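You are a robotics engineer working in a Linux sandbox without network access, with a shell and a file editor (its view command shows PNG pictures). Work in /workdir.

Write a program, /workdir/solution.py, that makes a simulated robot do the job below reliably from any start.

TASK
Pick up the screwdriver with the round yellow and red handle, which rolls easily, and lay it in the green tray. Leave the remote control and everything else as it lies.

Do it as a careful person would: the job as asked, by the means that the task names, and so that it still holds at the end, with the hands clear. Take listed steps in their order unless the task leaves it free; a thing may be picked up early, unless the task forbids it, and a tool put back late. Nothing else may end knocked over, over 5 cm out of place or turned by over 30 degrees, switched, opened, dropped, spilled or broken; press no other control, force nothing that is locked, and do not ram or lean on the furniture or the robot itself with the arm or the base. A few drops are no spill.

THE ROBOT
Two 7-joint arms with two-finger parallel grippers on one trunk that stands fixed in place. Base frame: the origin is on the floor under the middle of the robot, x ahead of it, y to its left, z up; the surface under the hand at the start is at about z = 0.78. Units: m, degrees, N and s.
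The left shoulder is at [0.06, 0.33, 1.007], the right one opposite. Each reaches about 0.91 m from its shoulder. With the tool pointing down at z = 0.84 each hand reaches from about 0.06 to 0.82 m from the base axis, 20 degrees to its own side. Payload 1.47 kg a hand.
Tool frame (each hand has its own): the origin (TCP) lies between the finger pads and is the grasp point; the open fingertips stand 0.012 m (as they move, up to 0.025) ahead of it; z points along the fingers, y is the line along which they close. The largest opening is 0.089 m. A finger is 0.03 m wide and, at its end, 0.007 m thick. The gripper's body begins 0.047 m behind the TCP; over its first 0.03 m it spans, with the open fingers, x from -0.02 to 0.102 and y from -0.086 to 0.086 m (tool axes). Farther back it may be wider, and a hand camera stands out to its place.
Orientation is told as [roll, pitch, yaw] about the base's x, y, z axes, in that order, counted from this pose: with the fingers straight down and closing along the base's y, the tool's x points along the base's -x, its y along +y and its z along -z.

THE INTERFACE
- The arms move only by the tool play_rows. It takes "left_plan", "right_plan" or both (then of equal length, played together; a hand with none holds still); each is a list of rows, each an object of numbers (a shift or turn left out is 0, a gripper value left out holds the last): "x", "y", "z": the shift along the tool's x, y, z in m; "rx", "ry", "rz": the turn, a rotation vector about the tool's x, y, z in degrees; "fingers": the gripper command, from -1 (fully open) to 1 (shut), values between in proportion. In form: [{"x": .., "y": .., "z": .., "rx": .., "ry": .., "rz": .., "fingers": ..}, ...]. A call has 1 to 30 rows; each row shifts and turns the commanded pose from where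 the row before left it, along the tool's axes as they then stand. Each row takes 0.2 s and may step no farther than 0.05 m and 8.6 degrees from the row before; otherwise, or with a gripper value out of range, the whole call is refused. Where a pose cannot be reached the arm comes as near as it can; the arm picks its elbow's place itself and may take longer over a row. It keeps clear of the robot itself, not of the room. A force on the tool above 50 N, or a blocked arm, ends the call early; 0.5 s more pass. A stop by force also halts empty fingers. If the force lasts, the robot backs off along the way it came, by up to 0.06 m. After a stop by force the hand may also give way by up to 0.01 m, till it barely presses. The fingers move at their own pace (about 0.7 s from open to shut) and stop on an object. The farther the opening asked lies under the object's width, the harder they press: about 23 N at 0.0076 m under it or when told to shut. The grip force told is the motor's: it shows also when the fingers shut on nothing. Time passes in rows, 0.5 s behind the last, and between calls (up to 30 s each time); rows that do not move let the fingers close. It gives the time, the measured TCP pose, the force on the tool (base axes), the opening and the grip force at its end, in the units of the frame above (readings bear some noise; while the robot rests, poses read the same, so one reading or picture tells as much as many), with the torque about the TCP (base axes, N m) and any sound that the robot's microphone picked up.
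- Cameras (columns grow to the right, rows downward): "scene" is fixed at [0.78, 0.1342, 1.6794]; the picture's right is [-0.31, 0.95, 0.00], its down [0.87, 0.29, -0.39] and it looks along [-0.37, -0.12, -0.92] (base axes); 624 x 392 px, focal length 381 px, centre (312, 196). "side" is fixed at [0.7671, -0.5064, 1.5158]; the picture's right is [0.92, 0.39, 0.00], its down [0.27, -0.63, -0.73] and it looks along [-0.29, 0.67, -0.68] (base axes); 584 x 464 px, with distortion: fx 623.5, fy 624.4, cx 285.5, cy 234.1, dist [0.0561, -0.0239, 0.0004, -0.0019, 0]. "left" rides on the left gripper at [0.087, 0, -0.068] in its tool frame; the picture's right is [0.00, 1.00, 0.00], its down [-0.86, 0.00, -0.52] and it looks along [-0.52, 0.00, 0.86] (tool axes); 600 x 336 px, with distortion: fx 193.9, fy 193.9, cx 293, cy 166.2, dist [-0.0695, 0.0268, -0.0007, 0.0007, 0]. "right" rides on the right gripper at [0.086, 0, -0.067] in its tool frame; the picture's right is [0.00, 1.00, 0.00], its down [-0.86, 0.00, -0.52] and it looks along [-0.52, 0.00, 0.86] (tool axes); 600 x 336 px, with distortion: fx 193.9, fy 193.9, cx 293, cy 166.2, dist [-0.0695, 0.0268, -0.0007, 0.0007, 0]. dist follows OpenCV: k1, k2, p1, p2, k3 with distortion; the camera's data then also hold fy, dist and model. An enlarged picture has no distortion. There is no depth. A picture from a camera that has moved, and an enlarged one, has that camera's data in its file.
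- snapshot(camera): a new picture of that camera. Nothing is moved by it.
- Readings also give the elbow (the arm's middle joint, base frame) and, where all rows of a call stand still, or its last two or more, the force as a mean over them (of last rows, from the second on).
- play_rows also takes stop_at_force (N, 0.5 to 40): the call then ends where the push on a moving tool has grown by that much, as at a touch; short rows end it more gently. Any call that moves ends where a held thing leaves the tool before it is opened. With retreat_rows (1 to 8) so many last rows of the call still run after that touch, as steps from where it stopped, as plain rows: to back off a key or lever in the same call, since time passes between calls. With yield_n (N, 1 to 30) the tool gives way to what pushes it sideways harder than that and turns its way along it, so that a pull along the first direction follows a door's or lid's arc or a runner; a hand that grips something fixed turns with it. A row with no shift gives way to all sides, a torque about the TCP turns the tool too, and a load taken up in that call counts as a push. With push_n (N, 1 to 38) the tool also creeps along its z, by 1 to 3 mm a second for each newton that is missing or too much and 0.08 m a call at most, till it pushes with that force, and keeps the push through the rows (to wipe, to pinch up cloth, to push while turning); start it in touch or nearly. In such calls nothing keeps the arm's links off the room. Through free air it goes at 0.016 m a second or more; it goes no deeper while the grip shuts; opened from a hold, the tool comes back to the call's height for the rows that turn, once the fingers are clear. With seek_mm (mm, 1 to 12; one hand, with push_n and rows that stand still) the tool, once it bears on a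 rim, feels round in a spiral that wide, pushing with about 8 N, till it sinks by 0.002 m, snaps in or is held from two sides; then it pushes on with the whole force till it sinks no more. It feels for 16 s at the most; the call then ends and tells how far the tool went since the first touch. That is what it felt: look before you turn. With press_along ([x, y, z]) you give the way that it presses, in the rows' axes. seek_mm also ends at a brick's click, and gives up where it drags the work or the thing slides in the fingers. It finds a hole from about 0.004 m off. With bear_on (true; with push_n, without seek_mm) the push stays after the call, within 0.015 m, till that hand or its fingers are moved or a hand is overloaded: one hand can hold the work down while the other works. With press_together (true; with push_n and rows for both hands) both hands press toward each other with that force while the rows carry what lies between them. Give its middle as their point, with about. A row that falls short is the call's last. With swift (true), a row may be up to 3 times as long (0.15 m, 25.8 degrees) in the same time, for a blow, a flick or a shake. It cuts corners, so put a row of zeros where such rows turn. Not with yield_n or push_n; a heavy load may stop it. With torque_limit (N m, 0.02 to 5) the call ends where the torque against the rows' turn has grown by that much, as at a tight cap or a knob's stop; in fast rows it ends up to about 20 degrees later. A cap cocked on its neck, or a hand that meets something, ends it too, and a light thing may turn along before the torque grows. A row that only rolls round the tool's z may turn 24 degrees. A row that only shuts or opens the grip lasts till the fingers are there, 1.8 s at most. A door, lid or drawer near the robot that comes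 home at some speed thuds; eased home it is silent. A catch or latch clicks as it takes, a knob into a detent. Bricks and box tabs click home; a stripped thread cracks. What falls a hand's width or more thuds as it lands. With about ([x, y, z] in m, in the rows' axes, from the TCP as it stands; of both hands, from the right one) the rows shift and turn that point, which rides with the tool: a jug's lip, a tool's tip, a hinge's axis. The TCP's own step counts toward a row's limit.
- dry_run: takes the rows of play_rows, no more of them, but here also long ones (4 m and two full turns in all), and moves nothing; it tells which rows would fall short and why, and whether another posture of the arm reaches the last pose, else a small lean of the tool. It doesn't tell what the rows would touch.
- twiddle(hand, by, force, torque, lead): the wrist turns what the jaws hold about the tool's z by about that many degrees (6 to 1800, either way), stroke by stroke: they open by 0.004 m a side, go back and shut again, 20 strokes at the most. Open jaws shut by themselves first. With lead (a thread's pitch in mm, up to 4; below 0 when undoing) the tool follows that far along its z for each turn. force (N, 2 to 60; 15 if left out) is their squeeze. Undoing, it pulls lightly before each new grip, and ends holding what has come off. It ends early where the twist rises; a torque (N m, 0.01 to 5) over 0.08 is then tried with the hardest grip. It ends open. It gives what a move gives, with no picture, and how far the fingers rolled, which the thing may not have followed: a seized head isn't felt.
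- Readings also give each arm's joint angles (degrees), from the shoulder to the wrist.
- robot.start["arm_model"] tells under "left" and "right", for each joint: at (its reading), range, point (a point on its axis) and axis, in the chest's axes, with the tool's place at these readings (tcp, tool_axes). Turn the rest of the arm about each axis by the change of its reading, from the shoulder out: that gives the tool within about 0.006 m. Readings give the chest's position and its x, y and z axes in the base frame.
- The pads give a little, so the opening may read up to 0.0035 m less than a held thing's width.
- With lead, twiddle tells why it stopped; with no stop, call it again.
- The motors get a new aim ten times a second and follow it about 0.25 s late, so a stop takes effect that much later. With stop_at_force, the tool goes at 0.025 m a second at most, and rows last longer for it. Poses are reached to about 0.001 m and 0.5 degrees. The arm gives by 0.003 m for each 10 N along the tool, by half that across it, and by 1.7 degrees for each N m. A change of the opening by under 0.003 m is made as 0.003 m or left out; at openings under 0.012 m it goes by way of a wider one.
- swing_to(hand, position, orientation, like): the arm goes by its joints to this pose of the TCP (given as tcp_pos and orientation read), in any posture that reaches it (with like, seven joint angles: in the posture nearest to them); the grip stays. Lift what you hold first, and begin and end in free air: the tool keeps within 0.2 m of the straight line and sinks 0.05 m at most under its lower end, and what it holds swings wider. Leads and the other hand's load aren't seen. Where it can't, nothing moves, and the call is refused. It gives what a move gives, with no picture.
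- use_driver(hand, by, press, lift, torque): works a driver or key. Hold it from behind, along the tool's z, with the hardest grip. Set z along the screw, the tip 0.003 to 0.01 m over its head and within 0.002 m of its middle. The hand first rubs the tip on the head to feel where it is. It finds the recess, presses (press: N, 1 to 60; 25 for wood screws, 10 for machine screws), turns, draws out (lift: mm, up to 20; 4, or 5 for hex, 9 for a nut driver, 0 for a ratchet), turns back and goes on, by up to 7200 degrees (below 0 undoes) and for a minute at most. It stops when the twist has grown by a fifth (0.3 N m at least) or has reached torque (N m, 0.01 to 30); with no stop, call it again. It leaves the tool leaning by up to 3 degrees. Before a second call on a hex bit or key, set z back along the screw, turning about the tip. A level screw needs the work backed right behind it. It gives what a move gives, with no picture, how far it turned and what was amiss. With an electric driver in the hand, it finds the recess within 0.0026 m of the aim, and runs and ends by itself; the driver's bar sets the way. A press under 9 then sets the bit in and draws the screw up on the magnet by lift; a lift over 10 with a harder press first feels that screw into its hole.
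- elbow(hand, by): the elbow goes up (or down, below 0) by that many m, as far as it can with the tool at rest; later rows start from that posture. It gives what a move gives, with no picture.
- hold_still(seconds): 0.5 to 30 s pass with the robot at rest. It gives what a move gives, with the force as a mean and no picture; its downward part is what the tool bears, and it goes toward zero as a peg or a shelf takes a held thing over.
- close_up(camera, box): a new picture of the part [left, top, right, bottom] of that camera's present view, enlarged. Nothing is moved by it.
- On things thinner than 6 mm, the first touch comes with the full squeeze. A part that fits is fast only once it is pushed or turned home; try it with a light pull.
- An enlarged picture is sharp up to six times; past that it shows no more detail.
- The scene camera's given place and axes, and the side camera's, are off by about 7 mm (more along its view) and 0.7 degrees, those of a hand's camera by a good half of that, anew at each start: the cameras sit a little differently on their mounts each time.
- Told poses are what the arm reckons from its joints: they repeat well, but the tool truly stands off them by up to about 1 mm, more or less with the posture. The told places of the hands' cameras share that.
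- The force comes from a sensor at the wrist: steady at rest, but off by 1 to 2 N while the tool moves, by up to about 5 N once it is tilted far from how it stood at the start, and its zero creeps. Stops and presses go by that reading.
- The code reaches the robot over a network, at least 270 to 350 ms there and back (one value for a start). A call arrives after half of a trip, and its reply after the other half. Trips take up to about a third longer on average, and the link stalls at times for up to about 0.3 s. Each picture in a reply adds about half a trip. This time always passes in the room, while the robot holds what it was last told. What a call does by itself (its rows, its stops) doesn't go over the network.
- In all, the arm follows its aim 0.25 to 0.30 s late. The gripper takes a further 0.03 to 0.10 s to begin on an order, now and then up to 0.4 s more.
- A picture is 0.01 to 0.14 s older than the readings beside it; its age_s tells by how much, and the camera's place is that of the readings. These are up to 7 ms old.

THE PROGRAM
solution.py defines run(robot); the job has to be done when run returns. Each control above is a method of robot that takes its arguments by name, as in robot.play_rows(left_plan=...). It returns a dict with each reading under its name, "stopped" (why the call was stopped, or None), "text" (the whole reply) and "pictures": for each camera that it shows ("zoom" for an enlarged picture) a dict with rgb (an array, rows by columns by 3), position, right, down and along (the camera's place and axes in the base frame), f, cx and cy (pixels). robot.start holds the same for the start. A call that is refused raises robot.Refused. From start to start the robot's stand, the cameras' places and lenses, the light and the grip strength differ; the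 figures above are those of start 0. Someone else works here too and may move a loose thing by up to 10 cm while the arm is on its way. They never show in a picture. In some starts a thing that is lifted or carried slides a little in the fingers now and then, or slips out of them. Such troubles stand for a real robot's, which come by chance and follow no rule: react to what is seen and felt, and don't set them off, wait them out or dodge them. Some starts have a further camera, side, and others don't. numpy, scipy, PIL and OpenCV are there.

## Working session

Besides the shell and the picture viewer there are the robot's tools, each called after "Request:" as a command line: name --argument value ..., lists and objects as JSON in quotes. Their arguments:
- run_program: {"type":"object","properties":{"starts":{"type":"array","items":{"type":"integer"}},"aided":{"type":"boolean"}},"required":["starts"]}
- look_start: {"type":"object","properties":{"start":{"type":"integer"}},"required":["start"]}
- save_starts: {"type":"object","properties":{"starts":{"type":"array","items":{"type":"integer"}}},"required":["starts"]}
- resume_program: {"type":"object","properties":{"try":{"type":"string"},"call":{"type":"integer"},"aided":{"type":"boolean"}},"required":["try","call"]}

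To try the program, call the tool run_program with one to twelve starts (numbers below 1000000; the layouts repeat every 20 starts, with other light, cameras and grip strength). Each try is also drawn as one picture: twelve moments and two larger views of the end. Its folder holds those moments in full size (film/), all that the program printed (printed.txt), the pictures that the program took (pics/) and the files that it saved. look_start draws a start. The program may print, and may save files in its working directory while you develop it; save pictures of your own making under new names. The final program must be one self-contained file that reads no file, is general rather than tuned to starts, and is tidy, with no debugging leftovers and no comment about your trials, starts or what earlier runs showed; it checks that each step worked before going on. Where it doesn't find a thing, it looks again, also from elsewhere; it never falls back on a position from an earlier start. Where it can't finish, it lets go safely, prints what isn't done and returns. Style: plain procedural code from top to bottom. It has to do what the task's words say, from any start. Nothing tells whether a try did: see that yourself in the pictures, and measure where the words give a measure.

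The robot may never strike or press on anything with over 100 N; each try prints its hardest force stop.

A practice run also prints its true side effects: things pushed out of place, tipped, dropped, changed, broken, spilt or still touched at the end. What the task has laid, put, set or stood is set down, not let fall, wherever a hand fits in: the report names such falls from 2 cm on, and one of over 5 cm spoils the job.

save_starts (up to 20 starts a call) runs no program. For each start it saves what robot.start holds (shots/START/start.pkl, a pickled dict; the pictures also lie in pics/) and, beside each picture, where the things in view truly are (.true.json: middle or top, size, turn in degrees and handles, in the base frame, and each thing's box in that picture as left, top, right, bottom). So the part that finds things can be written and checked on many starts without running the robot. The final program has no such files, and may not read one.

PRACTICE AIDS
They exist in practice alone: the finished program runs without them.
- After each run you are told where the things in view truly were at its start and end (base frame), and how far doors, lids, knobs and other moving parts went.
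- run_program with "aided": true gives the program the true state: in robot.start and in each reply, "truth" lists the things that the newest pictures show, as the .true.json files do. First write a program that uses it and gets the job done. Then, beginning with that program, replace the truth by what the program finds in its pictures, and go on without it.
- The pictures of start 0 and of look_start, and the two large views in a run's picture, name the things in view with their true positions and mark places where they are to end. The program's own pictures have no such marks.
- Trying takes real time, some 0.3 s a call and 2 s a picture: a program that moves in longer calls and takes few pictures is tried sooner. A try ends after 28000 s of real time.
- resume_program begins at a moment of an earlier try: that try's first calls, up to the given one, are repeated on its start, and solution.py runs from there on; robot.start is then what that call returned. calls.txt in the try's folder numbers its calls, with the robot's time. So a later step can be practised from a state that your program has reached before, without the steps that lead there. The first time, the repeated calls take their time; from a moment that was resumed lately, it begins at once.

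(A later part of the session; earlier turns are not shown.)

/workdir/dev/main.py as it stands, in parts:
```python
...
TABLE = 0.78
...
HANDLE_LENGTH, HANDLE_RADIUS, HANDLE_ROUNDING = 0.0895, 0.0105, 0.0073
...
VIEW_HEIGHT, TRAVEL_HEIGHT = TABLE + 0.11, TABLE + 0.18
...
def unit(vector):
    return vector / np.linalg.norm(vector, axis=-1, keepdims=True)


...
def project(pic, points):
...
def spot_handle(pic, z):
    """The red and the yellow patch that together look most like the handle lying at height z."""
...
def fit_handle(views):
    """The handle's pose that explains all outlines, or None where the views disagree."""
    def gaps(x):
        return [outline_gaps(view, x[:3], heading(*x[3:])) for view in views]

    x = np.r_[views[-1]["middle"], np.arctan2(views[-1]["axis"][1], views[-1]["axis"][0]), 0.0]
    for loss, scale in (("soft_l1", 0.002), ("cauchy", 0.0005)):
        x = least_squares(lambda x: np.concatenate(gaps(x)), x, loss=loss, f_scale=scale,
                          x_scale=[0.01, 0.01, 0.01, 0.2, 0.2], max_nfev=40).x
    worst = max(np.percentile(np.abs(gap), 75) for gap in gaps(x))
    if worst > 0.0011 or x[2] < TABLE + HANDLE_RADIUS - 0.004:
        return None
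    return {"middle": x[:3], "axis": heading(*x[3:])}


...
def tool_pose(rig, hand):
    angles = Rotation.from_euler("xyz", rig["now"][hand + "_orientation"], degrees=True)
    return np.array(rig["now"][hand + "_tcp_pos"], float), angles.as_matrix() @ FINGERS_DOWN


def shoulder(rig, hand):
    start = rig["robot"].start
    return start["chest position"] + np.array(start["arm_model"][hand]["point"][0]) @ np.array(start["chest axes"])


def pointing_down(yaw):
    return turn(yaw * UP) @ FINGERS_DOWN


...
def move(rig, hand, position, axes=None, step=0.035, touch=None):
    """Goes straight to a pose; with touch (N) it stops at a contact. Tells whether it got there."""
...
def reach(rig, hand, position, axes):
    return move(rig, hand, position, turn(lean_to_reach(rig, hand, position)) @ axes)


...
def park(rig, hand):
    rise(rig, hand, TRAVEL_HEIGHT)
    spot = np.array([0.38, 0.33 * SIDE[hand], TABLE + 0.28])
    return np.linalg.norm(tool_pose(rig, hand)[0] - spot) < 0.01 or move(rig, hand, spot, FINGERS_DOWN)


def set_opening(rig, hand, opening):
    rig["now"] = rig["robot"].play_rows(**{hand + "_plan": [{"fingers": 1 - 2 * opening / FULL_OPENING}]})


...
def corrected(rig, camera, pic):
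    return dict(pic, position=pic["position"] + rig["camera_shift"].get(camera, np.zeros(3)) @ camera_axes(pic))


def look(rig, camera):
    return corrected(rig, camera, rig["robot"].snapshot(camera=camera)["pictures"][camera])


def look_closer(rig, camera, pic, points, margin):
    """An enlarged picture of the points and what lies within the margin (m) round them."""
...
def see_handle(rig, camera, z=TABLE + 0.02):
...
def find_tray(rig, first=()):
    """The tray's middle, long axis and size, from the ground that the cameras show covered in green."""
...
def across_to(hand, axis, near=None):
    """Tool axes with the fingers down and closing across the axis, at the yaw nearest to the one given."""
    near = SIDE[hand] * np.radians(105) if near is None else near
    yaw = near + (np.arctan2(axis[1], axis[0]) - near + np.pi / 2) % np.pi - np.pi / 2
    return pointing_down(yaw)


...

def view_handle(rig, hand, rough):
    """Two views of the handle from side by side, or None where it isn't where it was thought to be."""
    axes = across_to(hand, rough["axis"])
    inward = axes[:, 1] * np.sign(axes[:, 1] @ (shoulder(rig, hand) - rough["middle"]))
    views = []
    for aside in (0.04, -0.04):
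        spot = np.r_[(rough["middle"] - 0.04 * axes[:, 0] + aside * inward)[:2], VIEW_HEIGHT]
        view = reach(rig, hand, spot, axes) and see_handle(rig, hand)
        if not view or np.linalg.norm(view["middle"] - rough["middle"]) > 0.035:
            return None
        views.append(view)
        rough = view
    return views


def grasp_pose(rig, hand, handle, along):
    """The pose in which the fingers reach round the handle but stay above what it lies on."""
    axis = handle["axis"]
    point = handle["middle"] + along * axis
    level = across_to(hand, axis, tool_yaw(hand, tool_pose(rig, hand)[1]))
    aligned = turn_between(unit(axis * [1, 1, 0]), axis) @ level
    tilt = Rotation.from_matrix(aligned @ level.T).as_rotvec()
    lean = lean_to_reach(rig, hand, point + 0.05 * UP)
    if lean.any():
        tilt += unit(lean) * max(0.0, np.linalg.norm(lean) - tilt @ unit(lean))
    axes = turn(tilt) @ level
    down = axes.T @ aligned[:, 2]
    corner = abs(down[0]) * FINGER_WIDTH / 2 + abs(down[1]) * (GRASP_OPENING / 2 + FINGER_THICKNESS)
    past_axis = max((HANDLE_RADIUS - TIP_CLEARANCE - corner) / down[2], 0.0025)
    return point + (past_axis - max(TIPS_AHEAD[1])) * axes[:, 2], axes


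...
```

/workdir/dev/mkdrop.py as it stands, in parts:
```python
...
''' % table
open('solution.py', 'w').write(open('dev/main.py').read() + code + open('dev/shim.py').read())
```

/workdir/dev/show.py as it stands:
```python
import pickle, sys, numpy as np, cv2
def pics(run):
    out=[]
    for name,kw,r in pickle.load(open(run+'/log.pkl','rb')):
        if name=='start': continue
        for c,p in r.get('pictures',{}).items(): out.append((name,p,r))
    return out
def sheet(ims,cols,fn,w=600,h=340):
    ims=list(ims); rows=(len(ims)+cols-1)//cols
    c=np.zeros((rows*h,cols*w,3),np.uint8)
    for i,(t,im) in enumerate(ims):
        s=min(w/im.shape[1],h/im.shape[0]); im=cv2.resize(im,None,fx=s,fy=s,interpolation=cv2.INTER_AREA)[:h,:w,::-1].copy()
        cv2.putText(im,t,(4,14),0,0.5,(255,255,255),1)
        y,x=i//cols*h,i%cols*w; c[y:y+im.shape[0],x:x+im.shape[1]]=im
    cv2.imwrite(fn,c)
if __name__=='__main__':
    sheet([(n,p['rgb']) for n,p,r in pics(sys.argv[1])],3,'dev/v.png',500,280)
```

View /workdir/dev/v.png

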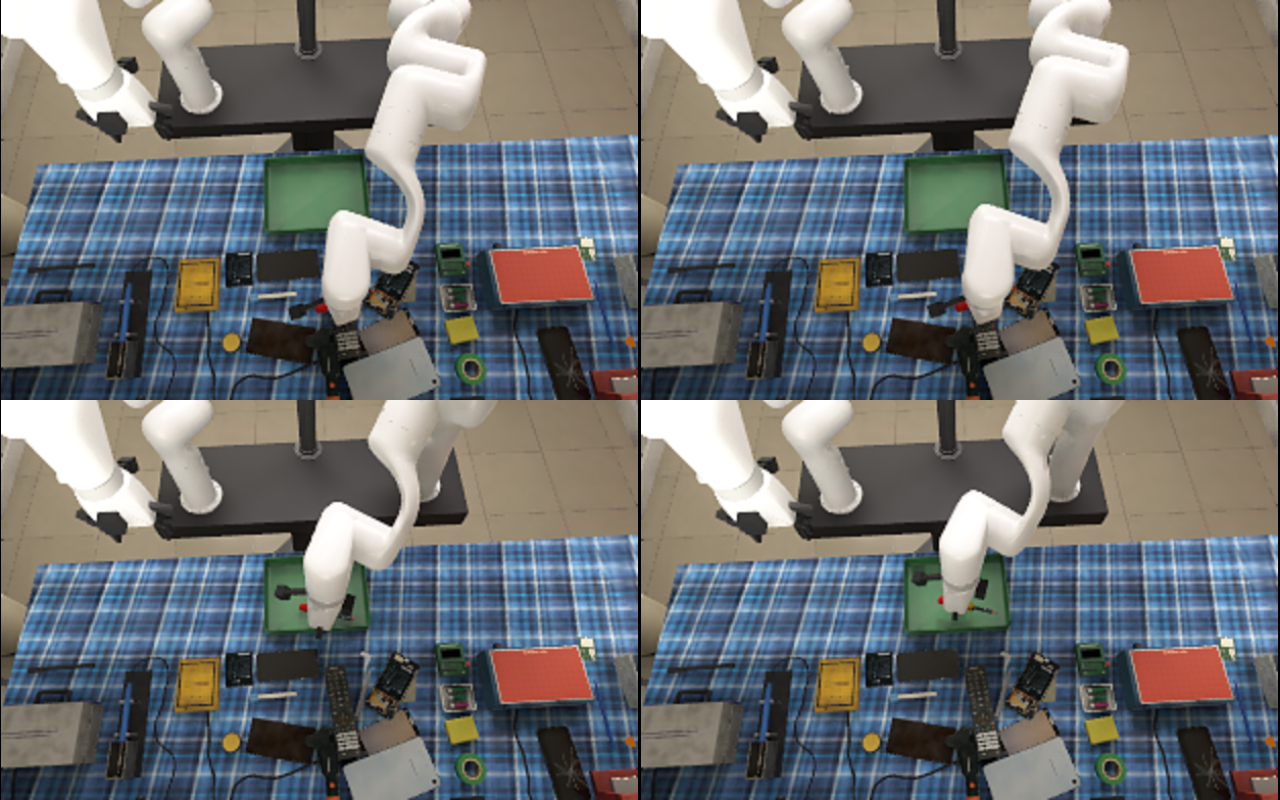

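```bash
cd /workdir && python3 - <<'E'
s=open('dev/main.py').read()
old=s[s.index("    worst = max(np.percentile"):s.index('    return {"middle": x[:3]')]
s=s.replace(old,'''    fitting = [np.mean(np.abs(gap) < 0.0008) for gap in gaps(x)]
    if min(fitting) < 0.35 or np.mean(fitting) < 0.62 or x[2] < TABLE + HANDLE_RADIUS - 0.004:
        return None
''')
s=s.replace('''    """The handle's pose that explains all outlines, or None where the views disagree."""''','''    """The handle's pose that explains the outlines, which may be partly hidden. None where the views disagree."""''')
old=s[s.index("def view_handle"):s.index("def grasp_pose")]
s=s.replace(old,'''def view_handle(rig, hand, rough):
    """Views of the handle from side by side, or None where it isn't where it was thought to be."""
    axes = across_to(hand, rough["axis"])
    inward = axes[:, 1] * np.sign(axes[:, 1] @ (shoulder(rig, hand) - rough["middle"]))
    views = []
    for aside in (0.045, 0.0, -0.045):
        spot = np.r_[(rough["middle"] - 0.04 * axes[:, 0] + aside * inward)[:2], VIEW_HEIGHT]
        view = reach(rig, hand, spot, axes) and see_handle(rig, hand)
        if view:
            if np.linalg.norm(view["middle"] - rough["middle"]) > 0.035:
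                return None
            views.append(view)
            rough = view
    return views if len(views) > 1 else None


''')
open('dev/main.py','w').write(s)
E
cat > dev/t12.py <<'E'
# acceptance statistics: true fits, and fits with one view shifted as if the handle had been moved
import pickle, glob, sys, numpy as np
sys.path.insert(0,'dev')
import main as m
res={}
for run in sorted(glob.glob('runs/005*')):
    log=pickle.load(open(run+'/log.pkl','rb'))
    txt=open(run+'/printed.txt').read()
    line=[l for l in txt.split('\n') if l.startswith('calibrate')][0]
    hand=line.split()[1]; shift=np.array(line[line.index('[')+1:line.index(']')].split(),float)/1000
    rig={'camera_shift':{hand:shift}}
    i1=[i for i,l in enumerate(log) if l[0]=='fn:fit_handle'][0]
    zs=[m.corrected(rig,hand,l[2]['pictures']['zoom']) for l in log[:i1] if l[0]=='close_up'][-5:]
    vs=[m.spot_handle(p,0.8) for p in zs][::2]
    base=m.fit_handle(vs)
    side=np.cross(m.UP,base['axis'])
    for name,d in (('side3',0.003*side),('side6',0.006*side),('side-6',-0.006*side),('side15',0.015*side),('side-15',-0.015*side),('along10',0.01*base['axis']),('along25',0.025*base['axis'])):
        for k in (1,2):
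            v2=[dict(v,eye=v['eye']+d,middle=v['middle']+d) if i>=k else v for i,v in enumerate(vs)]
            f=m.fit_handle(v2)
            res.setdefault((name,k),[]).append(None if not f else round(1000*(f['middle'][2]-base['middle'][2]),1))
    res.setdefault('base',[]).append(round(base['middle'][2],4))
for k,v in res.items(): print(k,[None if a is None else float(a) for a in v])
E
python3 dev/t12.py
```

```text
('side3', 1) [3.8, 4.1, None, 3.6, None, None, 4.3, None]
('side3', 2) [None, None, None, None, None, None, None, None]
('side6', 1) [None, None, None, None, None, None, None, None]
('side6', 2) [None, None, None, None, None, None, None, None]
('side-6', 1) [None, None, None, None, None, None, None, None]
('side-6', 2) [None, None, None, None, None, None, None, None]
('side15', 1) [None, None, None, None, None, None, None, None]
('side15', 2) [None, None, None, None, None, None, None, None]
('side-15', 1) [None, None, None, None, None, None, None, None]
('side-15', 2) [None, None, None, None, None, None, None, None]
('along10', 1) [-0.1, 0.2, -0.2, -0.0, -0.1, -0.1, -0.1, -0.1]
('along10', 2) [0.0, -0.1, 0.0, -0.0, -0.0, 0.0, 0.1, 0.0]
('along25', 1) [-0.3, 0.4, -0.6, -0.1, -0.5, -0.3, -0.5, -0.5]
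('along25', 2) [-0.1, -0.4, 0.1, -0.1, 0.0, 0.0, 0.1, 0.1]
base [0.8086, 0.8078, 0.8072, 0.8086, 0.8066, 0.8072, 0.8088, 0.8075]
```

```bash
cd /workdir && python3 dev/mkdrop.py 3:0.3 5:0.55 6:0.55 4:0.53 && python3 -c "import solution; print(solution.DROPS)"
```

```text
{(0.415, 0.205, 1.063): 0.3, (0.441, 0.142, 1.051): 0.55, (0.413, 0.21, 1.053): 0.55, (0.425, 0.183, 1.041): 0.53}
```

Request:
run_program --starts '[3,4,5,6]' --aided true

```text
start 3: the program ran to its end; ended at 84 s after 71 calls; force stops 0; side effects: none; picture: runs/008_start3/film.png
truly, at the start (base frame, m): yellow and red screwdriver middle [0.688, 0.057, 0.808], turned -75.0 degrees; ready tray top [0.42, 0.0, 0.783], turned 0.0 degrees; remote control middle [0.708, 0.046, 0.788], turned -83.0 degrees; spare phone battery middle [0.6, -0.194, 0.782], turned -88.0 degrees; charger start key middle [0.573, -0.313, 0.797], slid to -0.0 (shut 0.0, open 0.002); ready tray middle [0.42, 0.0, 0.8], turned 0.0 degrees; mobile phone middle [0.597, -0.076, 0.784], turned 2.0 degrees; battery charger middle [0.635, -0.285, 0.799], turned -90.0 degrees; white corner bracket middle [0.595, 0.113, 0.781], turned -90.0 degrees; glue spreader middle [0.668, -0.111, 0.786], turned -88.0 degrees; cell tester middle [0.605, 0.315, 0.794], turned -90.0 degrees; cell tester slider middle [0.623, 0.343, 0.807], slid to -0.0 (shut 0.0, open 0.004); phone battery middle [0.646, 0.176, 0.786], turned -125.0 degrees; remote last key middle [0.627, 0.02, 0.797], slid to -0.0 (shut 0.0, open 0.001); remote list key middle [0.623, 0.052, 0.797], slid to -0.0 (shut 0.0, open 0.001); heating plate dial middle [0.586, 0.423, 0.811], turned to 0.0 degrees (shut 0.0, open 270.0)
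truly, at the end (base frame, m): yellow and red screwdriver middle [0.416, 0.003, 0.794], turned -90.0 degrees; ready tray top [0.42, 0.0, 0.783], turned 0.0 degrees; remote control middle [0.708, 0.046, 0.788], turned -83.0 degrees; charger start key middle [0.573, -0.313, 0.797], slid to -0.0 (shut 0.0, open 0.002); heating plate dial middle [0.586, 0.423, 0.811], turned to 0.0 degrees (shut 0.0, open 270.0); cell tester slider middle [0.623, 0.343, 0.807], slid to -0.0 (shut 0.0, open 0.004); cell tester middle [0.605, 0.315, 0.794], turned -90.0 degrees; battery charger middle [0.635, -0.285, 0.799], turned -90.0 degrees; spare phone battery middle [0.6, -0.194, 0.782], turned -88.0 degrees; heating plate middle [0.66, 0.485, 0.815], turned -90.0 degrees; triple-a cell middle [0.678, 0.315, 0.789], turned -90.0 degrees; white corner bracket middle [0.595, 0.113, 0.781], turned -90.0 degrees; phone battery middle [0.646, 0.176, 0.786], turned -125.0 degrees; soldering iron lead middle [0.688, -0.376, 0.788]; soldering iron middle [0.724, -0.435, 0.821], turned 90.0 degrees; triple-a cell middle [0.695, 0.315, 0.789], turned -90.0 degrees
truly, parts that move: charger start key slides from 0 (shut) to 2 (open) mm: -0 at the start, -0 to -0 on the way, -0 at the end; cell tester slider slides from 0 (shut) to 4 (open) mm: -0 at the start, -0 to -0 on the way, -0 at the end; remote last key slides from 0 (shut) to 1 (open) mm: -0 at the start, -0 to -0 on the way, -0 at the end; remote list key slides from 0 (shut) to 1 (open) mm: -0 at the start, -0 to -0 on the way, -0 at the end; heating plate dial turns from 0 (shut) to 270 (open) degrees: 0 at the start, 0 to 0 on the way, 0 at the end; remote number seven key slides from 0 (shut) to 1 (open) mm: -0 at the start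, -0 to -0 on the way, -0 at the end; remote number zero key slides from 0 (shut) to 1 (open) mm: -0 at the start, -0 to -0 on the way, -0 at the end; remote number eight key slides from 0 (shut) to 1 (open) mm: -0 at the start, -0 to -0 on the way, -0 at the end
calibrate_camera left [-1.4 -5.2 -2.7]
fit_handle [0.6956 0.0273 0.8079] pitch -0.7 err [-0.  -1.4 -0.5]
fit_handle [0.6956 0.0272 0.8078] pitch -0.6 err [ 0.  -1.5 -0.5]
pick_up True z 0.8267 w 0.0206
  T screwdriver [0.609, 0.047, 0.806] -79.0 0
DROP 0.3 [0.613, 0.0292, 0.8619]
lay_in_tray False [0.613, 0.0292, 0.8619] w 0.0
fit_handle [0.6151 0.0167 0.8068] pitch -0.3 err [ 0.7 -1.5  0.7]
fit_handle [0.6151 0.0165 0.8068] pitch -0.0 err [ 0.7 -1.7  0.7]
pick_up True z 0.8254 w 0.0206
lay_in_tray True [0.4163, -0.0164, 0.8124] w 0.0206
The screwdriver lies in the tray.

start 4: the program ran to its end; ended at 252 s after 261 calls; force stops 0; side effects: screwdriver was dropped, not set down; yellow and red screwdriver was let fall 5 cm into its place; picture: runs/008_start4/film.png
truly, at the start (base frame, m): yellow and red screwdriver middle [0.688, 0.007, 0.808], turned -75.0 degrees; ready tray top [0.42, -0.05, 0.783], turned 0.0 degrees; remote control middle [0.708, -0.004, 0.788], turned -83.0 degrees; cell tester middle [0.605, 0.265, 0.794], turned -90.0 degrees; cell tester slider middle [0.623, 0.293, 0.807], slid to -0.0 (shut 0.0, open 0.004); white corner bracket middle [0.595, 0.063, 0.781], turned -90.0 degrees; ready tray middle [0.42, -0.05, 0.8], turned 0.0 degrees; heating plate dial middle [0.586, 0.373, 0.811], turned to 0.0 degrees (shut 0.0, open 270.0); phone battery middle [0.646, 0.126, 0.786], turned -125.0 degrees; charger start key middle [0.573, -0.363, 0.797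], slid to -0.0 (shut 0.0, open 0.002); spare phone battery middle [0.6, -0.244, 0.782], turned -88.0 degrees; opened phone middle [0.657, 0.119, 0.786], turned -125.0 degrees; steel shield plate middle [0.667, 0.156, 0.78], turned -90.0 degrees; mobile phone middle [0.597, -0.126, 0.784], turned 2.0 degrees; remote list key middle [0.623, 0.002, 0.797], slid to -0.0 (shut 0.0, open 0.001); triple-a cell middle [0.678, 0.265, 0.789], turned -90.0 degrees
truly, at the end (base frame, m): yellow and red screwdriver middle [0.548, -0.026, 0.79], turned -105.0 degrees; ready tray top [0.418, -0.038, 0.783], turned 1.0 degrees; remote control middle [0.708, -0.004, 0.788], turned -83.0 degrees; heating plate dial middle [0.586, 0.373, 0.811], turned to 0.0 degrees (shut 0.0, open 270.0); charger start key middle [0.573, -0.363, 0.797], slid to -0.0 (shut 0.0, open 0.002); cell tester slider middle [0.623, 0.293, 0.807], slid to -0.0 (shut 0.0, open 0.004); cell tester middle [0.605, 0.265, 0.794], turned -90.0 degrees; spare phone battery middle [0.6, -0.244, 0.782], turned -88.0 degrees; battery charger middle [0.635, -0.335, 0.799], turned -90.0 degrees; heating plate middle [0.66, 0.435, 0.815], turned -90.0 degrees; ready tray middle [0.418, -0.038, 0.8], turned 1.0 degrees; mobile phone middle [0.597, -0.126, 0.784], turned 2.0 degrees; triple-a cell middle [0.678, 0.265, 0.789], turned -90.0 degrees; triple-a cell middle [0.695, 0.265, 0.789], turned -90.0 degrees; soldering iron lead middle [0.688, -0.426, 0.788]; cell dish middle [0.695, 0.265, 0.787], turned -90.0 degrees
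truly, parts that move: cell tester slider slides from 0 (shut) to 4 (open) mm: -0 at the start, -0 to -0 on the way, -0 at the end; heating plate dial turns from 0 (shut) to 270 (open) degrees: 0 at the start, 0 to 0 on the way, 0 at the end; charger start key slides from 0 (shut) to 2 (open) mm: -0 at the start, -0 to -0 on the way, -0 at the end; remote list key slides from 0 (shut) to 1 (open) mm: -0 at the start, -0 to -0 on the way, -0 at the end; remote last key slides from 0 (shut) to 1 (open) mm: -0 at the start, -0 to -0 on the way, -0 at the end; remote number nine key slides from 0 (shut) to 1 (open) mm: -0 at the start, -0 to -0 on the way, -0 at the end; remote number zero key slides from 0 (shut) to 1 (open) mm: -0 at the start, -0 to -0 on the way, -0 at the end; remote number eight key slides from 0 (shut) to 1 (open) mm: -0 at the start, -0 to -0 on the way, -0 at the end
calibrate_camera right [ 4.2 -0.8 -6.7]
fit_handle [ 0.6952 -0.021   0.8081] pitch -0.3 err [-0.5  0.3 -0.1]
fit_handle [ 0.6953 -0.021   0.808 ] pitch -0.3 err [-0.5  0.2 -0.2]
pick_up True z 0.8267 w 0.0208
  T screwdriver [0.548, -0.026, 0.79] -105.0 0
DROP 0.53 [0.5459, -0.04, 0.8614]
lay_in_tray False [0.5459, -0.04, 0.8614] w 0.0
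fit_handle [ 0.5412 -0.0541  0.7905] pitch -0.7 err [0.4 0.3 0.2]
fit_handle [ 0.5412 -0.0542  0.7904] pitch -0.6 err [0.4 0.2 0. ]
pick_up False z 0.8439 w 0.0379
  T ready tray [0.419, -0.047, 0.8] 0.0 0
fit_handle [ 0.5411 -0.0542  0.79  ] pitch -0.7 err [ 0.3  0.2 -0.4]
fit_handle [ 0.5411 -0.0543  0.7899] pitch -0.8 err [ 0.3  0.1 -0.5]
pick_up False z 0.8442 w 0.0379
fit_handle [ 0.541  -0.0543  0.7903] pitch -0.5 err [ 0.2  0.1 -0. ]
fit_handle [ 0.5411 -0.0543  0.7902] pitch -0.6 err [ 0.3  0.1 -0.1]
pick_up False z 0.8369 w 0.0379
fit_handle [ 0.541  -0.0543  0.7902] pitch -0.6 err [ 0.2  0.1 -0.1]
fit_handle [ 0.5411 -0.0544  0.7902] pitch -0.6 err [ 0.3  0.  -0.2]
pick_up False z 0.8438 w 0.0379
fit_handle [ 0.5412 -0.054   0.7904] pitch -0.7 err [0.4 0.4 0.1]
fit_handle [ 0.5412 -0.0541  0.7903] pitch -0.8 err [ 0.4  0.3 -0.1]
pick_up False z 0.8445 w 0.0379
fit_handle [ 0.5411 -0.054   0.7906] pitch -0.6 err [0.3 0.4 0.3]
fit_handle [ 0.5412 -0.0541  0.7906] pitch -0.4 err [0.4 0.3 0.4]
pick_up False z 0.8367 w 0.0379
fit_handle [ 0.541  -0.0542  0.79  ] pitch -0.7 err [ 0.2  0.2 -0.3]
fit_handle [ 0.5411 -0.0543  0.79  ] pitch -0.8 err [ 0.3  0.1 -0.4]
pick_up False z 0.8435 w 0.0379
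fit_handle [ 0.5411 -0.0541  0.7905] pitch -0.6 err [0.3 0.3 0.2]
  T ready tray [0.418, -0.039, 0.8] 1.0 0
fit_handle [ 0.5412 -0.0541  0.7904] pitch -0.6 err [0.4 0.3 0.1]
pick_up False z 0.8442 w 0.0379
fit_handle [ 0.5411 -0.0542  0.7903] pitch -0.6 err [0.3 0.2 0. ]
fit_handle [ 0.5412 -0.0543  0.7903] pitch -0.6 err [0.4 0.1 0. ]
pick_up False z 0.8364 w 0.0379
fit_handle [ 0.5411 -0.0539  0.7908] pitch -0.5 err [0.3 0.5 0.5]
fit_handle [ 0.5412 -0.054   0.7907] pitch -0.4 err [0.4 0.4 0.5]
pick_up False z 0.844 w 0.0379
fit_handle [ 0.5411 -0.0543  0.79  ] pitch -0.8 err [ 0.3  0.1 -0.4]
fit_handle [ 0.5411 -0.0544  0.7899] pitch -0.8 err [ 0.3  0.  -0.5]
pick_up False z 0.8442 w 0.0379
Not done: the screwdriver could not be brought into the tray.

start 5: the program ran to its end; ended at 246 s after 261 calls; force stops 0; side effects: screwdriver was dropped, not set down; yellow and red screwdriver was let fall 5 cm into its place; picture: runs/008_start5/film.png
truly, at the start (base frame, m): yellow and red screwdriver middle [0.638, 0.007, 0.808], turned -75.0 degrees; ready tray top [0.37, -0.05, 0.783], turned 0.0 degrees; remote control middle [0.658, -0.004, 0.788], turned -83.0 degrees; spare phone battery middle [0.55, -0.244, 0.782], turned -88.0 degrees; mobile phone middle [0.547, -0.126, 0.784], turned 2.0 degrees; ready tray middle [0.37, -0.05, 0.8], turned 0.0 degrees; charger start key middle [0.523, -0.363, 0.797], slid to -0.0 (shut 0.0, open 0.002); white corner bracket middle [0.545, 0.064, 0.781], turned -90.0 degrees; glue spreader middle [0.618, -0.161, 0.786], turned -88.0 degrees; phone battery middle [0.596, 0.126, 0.786], turned -125.0 degrees; battery charger middle [0.585, -0.335, 0.799], turned -90.0 degrees; cell tester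 middle [0.555, 0.265, 0.794], turned -90.0 degrees; cell tester slider middle [0.573, 0.293, 0.807], slid to -0.0 (shut 0.0, open 0.004); opened phone middle [0.607, 0.119, 0.786], turned -125.0 degrees; remote list key middle [0.573, 0.002, 0.797], slid to -0.0 (shut 0.0, open 0.001); remote last key middle [0.577, -0.03, 0.797], slid to -0.0 (shut 0.0, open 0.001)
truly, at the end (base frame, m): yellow and red screwdriver middle [0.492, -0.029, 0.79], turned -97.0 degrees; ready tray top [0.371, -0.024, 0.783], turned 2.0 degrees; remote control middle [0.658, -0.004, 0.788], turned -83.0 degrees; heating plate dial middle [0.536, 0.373, 0.811], turned to 0.0 degrees (shut 0.0, open 270.0); charger start key middle [0.523, -0.363, 0.797], slid to -0.0 (shut 0.0, open 0.002); cell tester slider middle [0.573, 0.293, 0.807], slid to -0.0 (shut 0.0, open 0.004); cell tester middle [0.555, 0.265, 0.794], turned -90.0 degrees; battery charger middle [0.585, -0.335, 0.799], turned -90.0 degrees; spare phone battery middle [0.55, -0.244, 0.782], turned -88.0 degrees; heating plate middle [0.61, 0.435, 0.815], turned -90.0 degrees; triple-a cell middle [0.628, 0.265, 0.789], turned -90.0 degrees; mobile phone middle [0.547, -0.126, 0.784], turned 2.0 degrees; triple-a cell middle [0.645, 0.265, 0.789], turned -90.0 degrees; soldering iron lead middle [0.638, -0.426, 0.788]; cell dish middle [0.645, 0.265, 0.787], turned -90.0 degrees; soldering iron middle [0.674, -0.485, 0.821], turned 90.0 degrees
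truly, parts that move: charger start key slides from 0 (shut) to 2 (open) mm: -0 at the start, -0 to -0 on the way, -0 at the end; cell tester slider slides from 0 (shut) to 4 (open) mm: -0 at the start, -0 to -0 on the way, -0 at the end; remote list key slides from 0 (shut) to 1 (open) mm: -0 at the start, -0 to -0 on the way, -0 at the end; remote last key slides from 0 (shut) to 1 (open) mm: -0 at the start, -0 to -0 on the way, -0 at the end; heating plate dial turns from 0 (shut) to 270 (open) degrees: 0 at the start, 0 to 0 on the way, 0 at the end; remote number nine key slides from 0 (shut) to 1 (open) mm: -0 at the start, -0 to -0 on the way, -0 at the end; remote number zero key slides from 0 (shut) to 1 (open) mm: -0 at the start, -0 to -0 on the way, -0 at the end; remote number six key slides from 0 (shut) to 1 (open) mm: -0 at the start, -0 to -0 on the way, -0 at the end
calibrate_camera right [0.1 2.2 6.7]
fit_handle [ 0.6451 -0.0221  0.8063] pitch -0.2 err [-0.4 -0.8 -1.8]
fit_handle [ 0.6451 -0.0221  0.8063] pitch -0.4 err [-0.4 -0.8 -1.9]
pick_up True z 0.8243 w 0.0208
  T screwdriver [0.492, -0.029, 0.79] -97.0 0
DROP 0.55 [0.4927, -0.0443, 0.8599]
lay_in_tray False [0.4927, -0.0443, 0.8599] w 0.0
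fit_handle [ 0.4877 -0.0581  0.7894] pitch -0.4 err [-0.5 -0.  -0.8]
fit_handle [ 0.4878 -0.0582  0.7893] pitch -0.3 err [-0.5 -0.2 -0.9]
pick_up False z 0.8428 w 0.0381
fit_handle [ 0.4878 -0.0579  0.7894] pitch -0.5 err [-0.5  0.2 -0.9]
fit_handle [ 0.4878 -0.058   0.7893] pitch -0.5 err [-0.4  0.  -1. ]
pick_up False z 0.8429 w 0.0381
fit_handle [ 0.4878 -0.0581  0.789 ] pitch -0.5 err [-0.4 -0.1 -1.2]
fit_handle [ 0.4878 -0.0582  0.789 ] pitch -0.4 err [-0.4 -0.2 -1.2]
pick_up False z 0.843 w 0.0381
  T ready tray [0.37, -0.044, 0.8] 0.0 0
fit_handle [ 0.4877 -0.0579  0.7896] pitch -0.4 err [-0.5  0.1 -0.6]
fit_handle [ 0.4877 -0.0581  0.7894] pitch -0.3 err [-0.5 -0.1 -0.7]
pick_up False z 0.8428 w 0.0381
fit_handle [ 0.4877 -0.058   0.7892] pitch -0.6 err [-0.6  0.1 -1.1]
fit_handle [ 0.4878 -0.0581  0.7892] pitch -0.5 err [-0.5 -0.  -1.1]
pick_up False z 0.8431 w 0.0381
fit_handle [ 0.4878 -0.0581  0.7889] pitch -0.5 err [-0.5 -0.1 -1.4]
fit_handle [ 0.4878 -0.0582  0.7889] pitch -0.6 err [-0.4 -0.1 -1.4]
pick_up False z 0.8427 w 0.0381
  T ready tray [0.371, -0.037, 0.8] 1.0 0
fit_handle [ 0.4878 -0.0581  0.7892] pitch -0.4 err [-0.4 -0.  -1. ]
  T ready tray [0.371, -0.034, 0.8] 1.0 0
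fit_handle [ 0.4878 -0.0581  0.7891] pitch -0.4 err [-0.4 -0.1 -1.1]
pick_up False z 0.8429 w 0.0381
fit_handle [ 0.4877 -0.058   0.7893] pitch -0.4 err [-0.6  0.1 -0.9]
fit_handle [ 0.4878 -0.0581  0.7892] pitch -0.4 err [-0.5 -0.1 -1. ]
pick_up False z 0.8436 w 0.0381
fit_handle [ 0.4878 -0.0579  0.7896] pitch -0.4 err [-0.5  0.1 -0.6]
fit_handle [ 0.4877 -0.0581  0.7895] pitch -0.1 err [-0.5 -0.  -0.6]
pick_up False z 0.843 w 0.0381
  T ready tray [0.371, -0.029, 0.8] 1.0 0
fit_handle [ 0.4877 -0.0581  0.7892] pitch -0.4 err [-0.5 -0.1 -1. ]
  T ready tray [0.37, -0.026, 0.8] 1.0 0
fit_handle [ 0.4878 -0.0583  0.7891] pitch -0.4 err [-0.5 -0.2 -1. ]
pick_up False z 0.8433 w 0.0381
fit_handle [ 0.4877 -0.0581  0.7893] pitch -0.4 err [-0.5 -0.1 -0.9]
fit_handle [ 0.4878 -0.0582  0.7893] pitch -0.4 err [-0.4 -0.1 -0.9]
pick_up False z 0.8433 w 0.0381
Not done: the screwdriver could not be brought into the tray.

start 6: the program ran to its end; ended at 230 s after 261 calls; force stops 0; side effects: screwdriver was dropped, not set down; yellow and red screwdriver was let fall 5 cm into its place; picture: runs/008_start6/film.png
truly, at the start (base frame, m): yellow and red screwdriver middle [0.688, 0.057, 0.808], turned -75.0 degrees; ready tray top [0.42, 0.0, 0.783], turned 0.0 degrees; remote control middle [0.708, 0.046, 0.788], turned -83.0 degrees; ready tray middle [0.42, 0.0, 0.8], turned 0.0 degrees; white corner bracket middle [0.595, 0.113, 0.781], turned -90.0 degrees; cell tester middle [0.605, 0.315, 0.794], turned -90.0 degrees; cell tester slider middle [0.623, 0.343, 0.807], slid to -0.0 (shut 0.0, open 0.004); phone battery middle [0.646, 0.176, 0.786], turned -125.0 degrees; heating plate dial middle [0.586, 0.423, 0.811], turned to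 0.0 degrees (shut 0.0, open 270.0); remote list key middle [0.623, 0.052, 0.797], slid to -0.0 (shut 0.0, open 0.001); opened phone middle [0.657, 0.169, 0.786], turned -125.0 degrees; remote number seven key middle [0.634, 0.053, 0.797], slid to -0.0 (shut 0.0, open 0.001); steel shield plate middle [0.667, 0.206, 0.78], turned -90.0 degrees; remote number zero key middle [0.625, 0.036, 0.797], slid to -0.0 (shut 0.0, open 0.001); remote number four key middle [0.646, 0.055, 0.797], slid to -0.0 (shut 0.0, open 0.001); remote number eight key middle [0.636, 0.038, 0.797], slid to -0.0 (shut 0.0, open 0.001)
truly, at the end (base frame, m): yellow and red screwdriver middle [0.539, 0.033, 0.79], turned -83.0 degrees; ready tray top [0.42, -0.014, 0.783], turned -1.0 degrees; remote control middle [0.708, 0.046, 0.788], turned -83.0 degrees; charger start key middle [0.573, -0.313, 0.797], slid to -0.0 (shut 0.0, open 0.002); heating plate dial middle [0.586, 0.423, 0.811], turned to 0.0 degrees (shut 0.0, open 270.0); cell tester slider middle [0.623, 0.343, 0.807], slid to -0.0 (shut 0.0, open 0.004); cell tester middle [0.605, 0.315, 0.794], turned -90.0 degrees; battery charger middle [0.635, -0.285, 0.799], turned -90.0 degrees; spare phone battery middle [0.6, -0.194, 0.782], turned -88.0 degrees; heating plate middle [0.66, 0.485, 0.815], turned -90.0 degrees; triple-a cell middle [0.678, 0.315, 0.789], turned -90.0 degrees; white corner bracket middle [0.595, 0.113, 0.781], turned -90.0 degrees; phone battery middle [0.646, 0.176, 0.786], turned -125.0 degrees; soldering iron lead middle [0.688, -0.376, 0.788]; soldering iron middle [0.724, -0.435, 0.821], turned 90.0 degrees; triple-a cell middle [0.695, 0.315, 0.789], turned -90.0 degrees
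truly, parts that move: cell tester slider slides from 0 (shut) to 4 (open) mm: -0 at the start, -0 to -0 on the way, -0 at the end; heating plate dial turns from 0 (shut) to 270 (open) degrees: 0 at the start, 0 to 0 on the way, 0 at the end; remote list key slides from 0 (shut) to 1 (open) mm: -0 at the start, -0 to -0 on the way, -0 at the end; remote number seven key slides from 0 (shut) to 1 (open) mm: -0 at the start, -0 to -0 on the way, -0 at the end; remote number zero key slides from 0 (shut) to 1 (open) mm: -0 at the start, -0 to -0 on the way, -0 at the end; remote number four key slides from 0 (shut) to 1 (open) mm: -0 at the start, -0 to -0 on the way, -0 at the end; remote number eight key slides from 0 (shut) to 1 (open) mm: -0 at the start, -0 to -0 on the way, -0 at the end; charger start key slides from 0 (shut) to 2 (open) mm: -0 at the start, -0 to -0 on the way, -0 at the end
calibrate_camera left [ -3.5   0.  -11.4]
fit_handle [0.6961 0.029  0.8081] pitch -0.4 err [ 0.2  0.2 -0.1]
fit_handle [0.6961 0.0289 0.8081] pitch -0.5 err [ 0.2  0.1 -0.2]
pick_up True z 0.826 w 0.0207
  T screwdriver [0.539, 0.033, 0.79] -83.0 0
DROP 0.55 [0.5421, 0.0158, 0.8608]
lay_in_tray False [0.5421, 0.0158, 0.8608] w 0.0
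fit_handle [0.5437 0.0046 0.7907] pitch -1.0 err [0.6 0.7 0.2]
fit_handle [0.5437 0.0046 0.7906] pitch -1.2 err [0.6 0.6 0. ]
pick_up False z 0.8443 w 0.0376
fit_handle [0.5436 0.0047 0.7909] pitch -0.9 err [0.6 0.7 0.5]
fit_handle [0.5437 0.0047 0.7909] pitch -1.1 err [0.6 0.7 0.4]
pick_up False z 0.8442 w 0.038
fit_handle [0.5438 0.0047 0.791 ] pitch -1.2 err [0.7 0.7 0.4]
fit_handle [0.5438 0.0046 0.791 ] pitch -1.4 err [0.7 0.6 0.3]
pick_up False z 0.8439 w 0.038
fit_handle [0.5437 0.0048 0.7907] pitch -0.9 err [0.6 0.8 0.2]
fit_handle [0.5437 0.0048 0.7907] pitch -1.2 err [0.6 0.8 0.1]
pick_up False z 0.8437 w 0.038
fit_handle [0.5437 0.0048 0.7904] pitch -0.8 err [0.6 0.8 0. ]
fit_handle [0.5437 0.0048 0.7904] pitch -0.9 err [ 0.7  0.8 -0. ]
pick_up False z 0.8437 w 0.038
fit_handle [0.5436 0.0047 0.7908] pitch -1.0 err [0.5 0.8 0.3]
fit_handle [0.5437 0.0047 0.7908] pitch -1.2 err [0.7 0.7 0.1]
pick_up False z 0.8434 w 0.038
fit_handle [0.5436 0.0048 0.7905] pitch -1.0 err [ 0.5  0.8 -0.1]
fit_handle [0.5436 0.0047 0.7904] pitch -1.2 err [ 0.6  0.7 -0.2]
pick_up False z 0.8442 w 0.038
fit_handle [0.5437 0.0047 0.7909] pitch -1.0 err [0.6 0.8 0.4]
fit_handle [0.5437 0.0047 0.7909] pitch -1.0 err [0.6 0.7 0.4]
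pick_up False z 0.8443 w 0.038
fit_handle [0.5437 0.0047 0.7906] pitch -0.9 err [0.7 0.7 0.2]
fit_handle [0.5438 0.0047 0.7906] pitch -1.1 err [0.7 0.7 0. ]
pick_up False z 0.8437 w 0.038
fit_handle [0.5437 0.0048 0.7904] pitch -0.7 err [0.6 0.8 0. ]
fit_handle [0.5437 0.0048 0.7904] pitch -0.9 err [ 0.6  0.8 -0.1]
pick_up False z 0.844 w 0.038
fit_handle [0.5438 0.0046 0.7908] pitch -1.0 err [0.7 0.7 0.3]
fit_handle [0.5437 0.0046 0.7908] pitch -1.0 err [0.6 0.6 0.3]
pick_up False z 0.8444 w 0.038
  T ready tray [0.42, -0.014, 0.8] -1.0 0
Not done: the screwdriver could not be brought into the tray.
```

```bash
cd /workdir
cat dev/main.py > solution.py && cat >> solution.py <<'E'

def run(robot):
    import pickle
    rig = {"robot": robot, "now": robot.start, "camera_shift": {}, "blocked": 0}
    out = []
    park(rig, "left")
    for yaw, opening in ((23, 0.028), (-67, 0.028)):
        move(rig, "right", np.array([0.55, -0.15, 1.12]), pointing_down(np.radians(yaw)))
        set_opening(rig, "right", opening)
        tcp, axes = tool_pose(rig, "right")
        pic = look(rig, "side")
        out.append((tcp, axes, look_closer(rig, "side", pic, np.array([tcp + 0.025 * axes[:, 2], tcp - 0.04 * axes[:, 2]]), 0.03)))
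    move(rig, "right", np.array([0.42, -0.08, 1.05]), pointing_down(np.radians(-90)))
    move(rig, "left", np.array([0.42, 0.16, 1.0]), pointing_down(np.radians(90)))
    tcp, axes = tool_pose(rig, "right")
    pic = look(rig, "left")
    out.append((tcp, axes, pic))
    pickle.dump(out, open("fing.pkl", "wb"))
E
```

```text
(no output)
```

Request:
run_program --starts '[0]' --aided true

```text
start 0: the program ran to its end; ended at 20 s after 12 calls; force stops 0; side effects: none; picture: runs/009_start0/film.png
truly, at the start (base frame, m): yellow and red screwdriver middle [0.688, 0.057, 0.808], turned -75.0 degrees; ready tray top [0.42, 0.0, 0.783], turned 0.0 degrees; remote control middle [0.708, 0.046, 0.788], turned -83.0 degrees; charger start key middle [0.573, -0.313, 0.797], slid to -0.0 (shut 0.0, open 0.002); spare phone battery middle [0.6, -0.194, 0.782], turned -88.0 degrees; ready tray middle [0.42, 0.0, 0.8], turned 0.0 degrees; mobile phone middle [0.597, -0.076, 0.784], turned 2.0 degrees; battery charger middle [0.635, -0.285, 0.799], turned -90.0 degrees; glue spreader middle [0.668, -0.111, 0.786], turned -88.0 degrees; remote last key middle [0.627, 0.02, 0.797], slid to -0.0 (shut 0.0, open 0.001); remote number nine key middle [0.638, 0.022, 0.797], slid to -0.0 (shut 0.0, open 0.001); remote number zero key middle [0.625, 0.036, 0.797], slid to -0.0 (shut 0.0, open 0.001); remote number six key middle [0.649, 0.023, 0.797], slid to -0.0 (shut 0.0, open 0.001); remote number eight key middle [0.636, 0.038, 0.797], slid to -0.0 (shut 0.0, open 0.001); remote list key middle [0.623, 0.052, 0.797], slid to -0.0 (shut 0.0, open 0.001); remote number three key middle [0.66, 0.024, 0.797], slid to -0.0 (shut 0.0, open 0.001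)
truly, at the end (base frame, m): yellow and red screwdriver middle [0.688, 0.057, 0.808], turned -75.0 degrees; ready tray top [0.42, 0.0, 0.783], turned 0.0 degrees; remote control middle [0.708, 0.046, 0.788], turned -83.0 degrees; ready tray middle [0.42, 0.0, 0.8], turned 0.0 degrees; white corner bracket middle [0.595, 0.113, 0.781], turned -90.0 degrees; remote list key middle [0.623, 0.052, 0.797], slid to -0.0 (shut 0.0, open 0.001); phone battery middle [0.646, 0.176, 0.786], turned -125.0 degrees; remote number seven key middle [0.634, 0.053, 0.797], slid to -0.0 (shut 0.0, open 0.001); remote number zero key middle [0.625, 0.036, 0.797], slid to -0.0 (shut 0.0, open 0.001); mobile phone middle [0.597, -0.076, 0.784], turned 2.0 degrees; cell tester middle [0.605, 0.315, 0.794], turned -90.0 degrees; remote number eight key middle [0.636, 0.038, 0.797], slid to -0.0 (shut 0.0, open 0.001); remote number four key middle [0.646, 0.055, 0.797], slid to -0.0 (shut 0.0, open 0.001); remote last key middle [0.627, 0.02, 0.797], slid to -0.0 (shut 0.0, open 0.001); opened phone middle [0.657, 0.169, 0.786], turned -125.0 degrees; remote number five key middle [0.647, 0.039, 0.797], slid to -0.0 (shut 0.0, open 0.001)
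truly, parts that move: charger start key slides from 0 (shut) to 2 (open) mm: -0 at the start, -0 to -0 on the way, -0 at the end; remote last key slides from 0 (shut) to 1 (open) mm: -0 at the start, -0 to -0 on the way, -0 at the end; remote number nine key slides from 0 (shut) to 1 (open) mm: -0 at the start, -0 to -0 on the way, -0 at the end; remote number zero key slides from 0 (shut) to 1 (open) mm: -0 at the start, -0 to -0 on the way, -0 at the end; remote number six key slides from 0 (shut) to 1 (open) mm: -0 at the start, -0 to -0 on the way, -0 at the end; remote number eight key slides from 0 (shut) to 1 (open) mm: -0 at the start, -0 to -0 on the way, -0 at the end; remote list key slides from 0 (shut) to 1 (open) mm: -0 at the start, -0 to -0 on the way, -0 at the end; remote number three key slides from 0 (shut) to 1 (open) mm: -0 at the start, -0 to -0 on the way, -0 at the end
```

```bash
cd /workdir && cat > dev/t13.py <<'E'
import pickle, sys, numpy as np, cv2
sys.path.insert(0,'dev')
import main as m
from show import sheet
out=pickle.load(open('runs/009_start0/fing.pkl','rb'))
ims=[]
for tcp,A,p in out[:2]:
    im=(255*(p['rgb']/255.)**0.55).astype(np.uint8).copy()
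    print(im.shape,p['f'],np.linalg.norm(tcp-p['position']), A.T@m.unit(tcp-p['position']))
    for z in (0.025,0.015,0.005,-0.005,-0.015):
        for y in (-0.034,-0.024,-0.014,0.014,0.024,0.034):
            q=m.project(p,tcp+A@[0,y,z])[0]; cv2.circle(im,(int(q[0]),int(q[1])),1,(255,0,0),-1)
    ims.append(('',im))
sheet(ims,2,'dev/v.png',800,640)
E
python3 dev/t13.py
```

```text
(462, 584, 3) 2446.5 0.5751271946274147 [0.10718579 0.71482245 0.69104275]
(462, 584, 3) 2446.5 0.5749418318404045 [ 0.71817624 -0.103787    0.68807787]
```

View /workdir/dev/v.png

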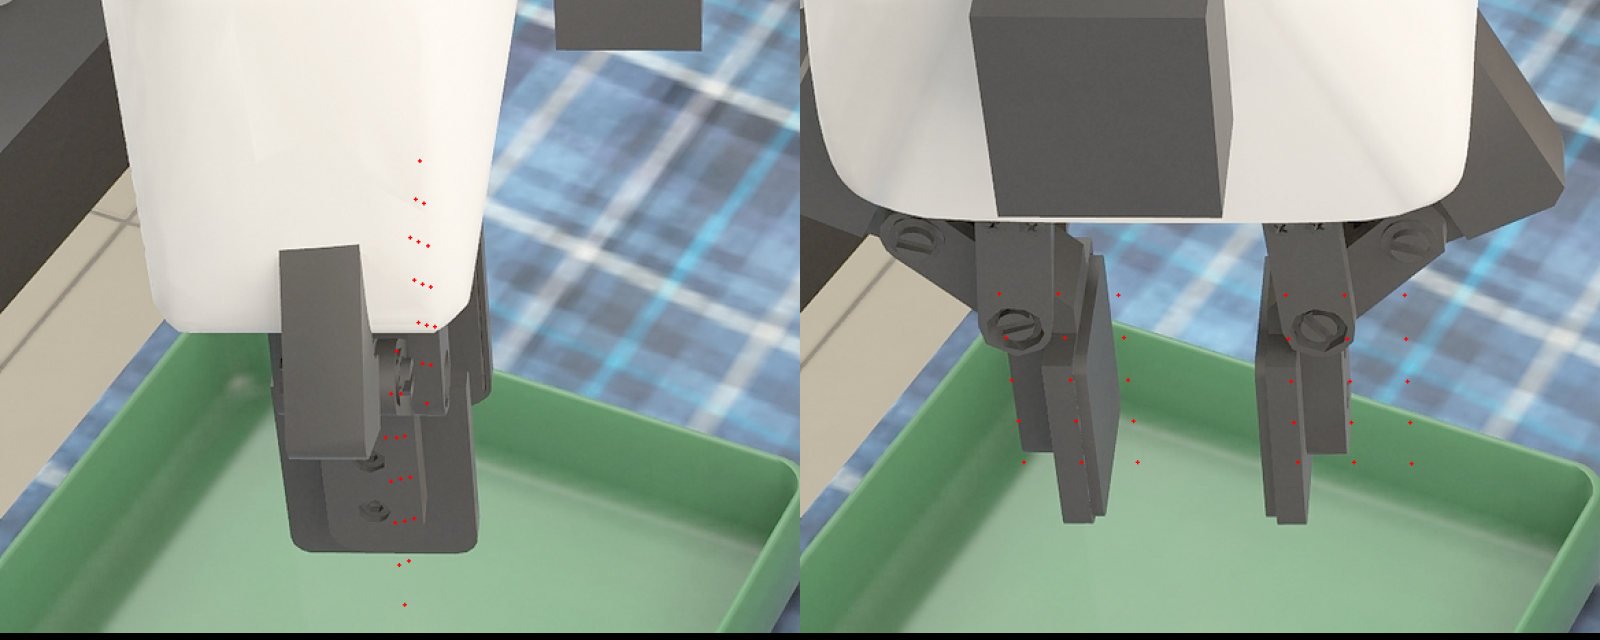

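```bash
cd /workdir && cat > dev/t14.py <<'E'
import pickle, glob, sys, numpy as np
sys.path.insert(0,'dev')
import main as m
import importlib
for run in sorted(glob.glob('runs/005*')+glob.glob('runs/006*')+glob.glob('runs/007*')):
    log=pickle.load(open(run+'/log.pkl','rb'))
    txt=open(run+'/printed.txt').read()
    line=[l for l in txt.split('\n') if l.startswith('calibrate')][0]
    hand=line.split()[1]; shift=np.array(line[line.index('[')+1:line.index(']')].split(),float)/1000
    tr=[t for t in log[0][2]['truth'] if t['name']=='ready tray' and 'centre' in t][0]
    r=[l[2] for l in log if l[0]=='snapshot' and l[1]['camera']==hand][0]
    class R:
        start={'pictures':{hand:None}}
        def snapshot(self,camera): return r
    t=m.find_tray({'robot':R(),'camera_shift':{hand:shift}},[hand])
    print(run[5:],hand[0],np.round(1000*(t['middle'][:2]-tr['centre'][:2]),1),round(1000*t['length'],1),round(1000*t['width'],1),round(np.degrees(np.arctan2(t['axis'][1],t['axis'][0]))%180,1))
print(tr)
E
python3 dev/t14.py
```

```text
005_start10 r [-0. -2.] 248.0 200.0 90.0
005_start11 r [ 0. -4.] 244.0 196.0 90.0
005_start12 r [-0. -4.] 252.0 200.0 90.0
005_start13 r [-0. -0.] 252.0 196.0 90.0
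005_start14 r [-2.  2.] 256.0 196.0 90.0
005_start15 r [2. 0.] 252.0 200.0 90.0
005_start16 r [ 2. -6.] 240.0 196.0 90.0
005_start23 l [-0.  8.] 240.0 200.0 90.0
006_start24 r [2. 0.] 252.0 196.0 90.0
006_start25 r [-0. -4.] 252.0 196.0 90.0
006_start26 l [-0.  6.] 244.0 200.0 90.0
006_start27 r [-0.  2.] 256.0 200.0 90.0
006_start28 r [0. 2.] 256.0 196.0 90.0
006_start29 l [-2.  8.] 240.0 196.0 90.0
006_start30 r [-2.  2.] 256.0 196.0 90.0
006_start31 r [0. 2.] 256.0 196.0 90.0
007_start0 l [-0. -0.] 256.0 200.0 90.0
007_start1 r [-0. -0.] 252.0 200.0 90.0
007_start2 r [-0. -6.] 240.0 196.0 90.0
007_start3 l [-2. 10.] 236.0 196.0 90.0
007_start4 r [-2.  2.] 256.0 196.0 90.0
007_start5 r [ 0. -6.] 240.0 196.0 90.0
007_start6 l [-0.  6.] 244.0 200.0 90.0
007_start7 r [ 2. -2.] 256.0 196.0 90.0
{'name': 'ready tray', 'centre': [0.42, -0.05, 0.8], 'size': [0.2, 0.26, 0.04], 'yaw': 0.0, 'tilt': 0, 'foot_top_z': [0.78, 0.82]}
```

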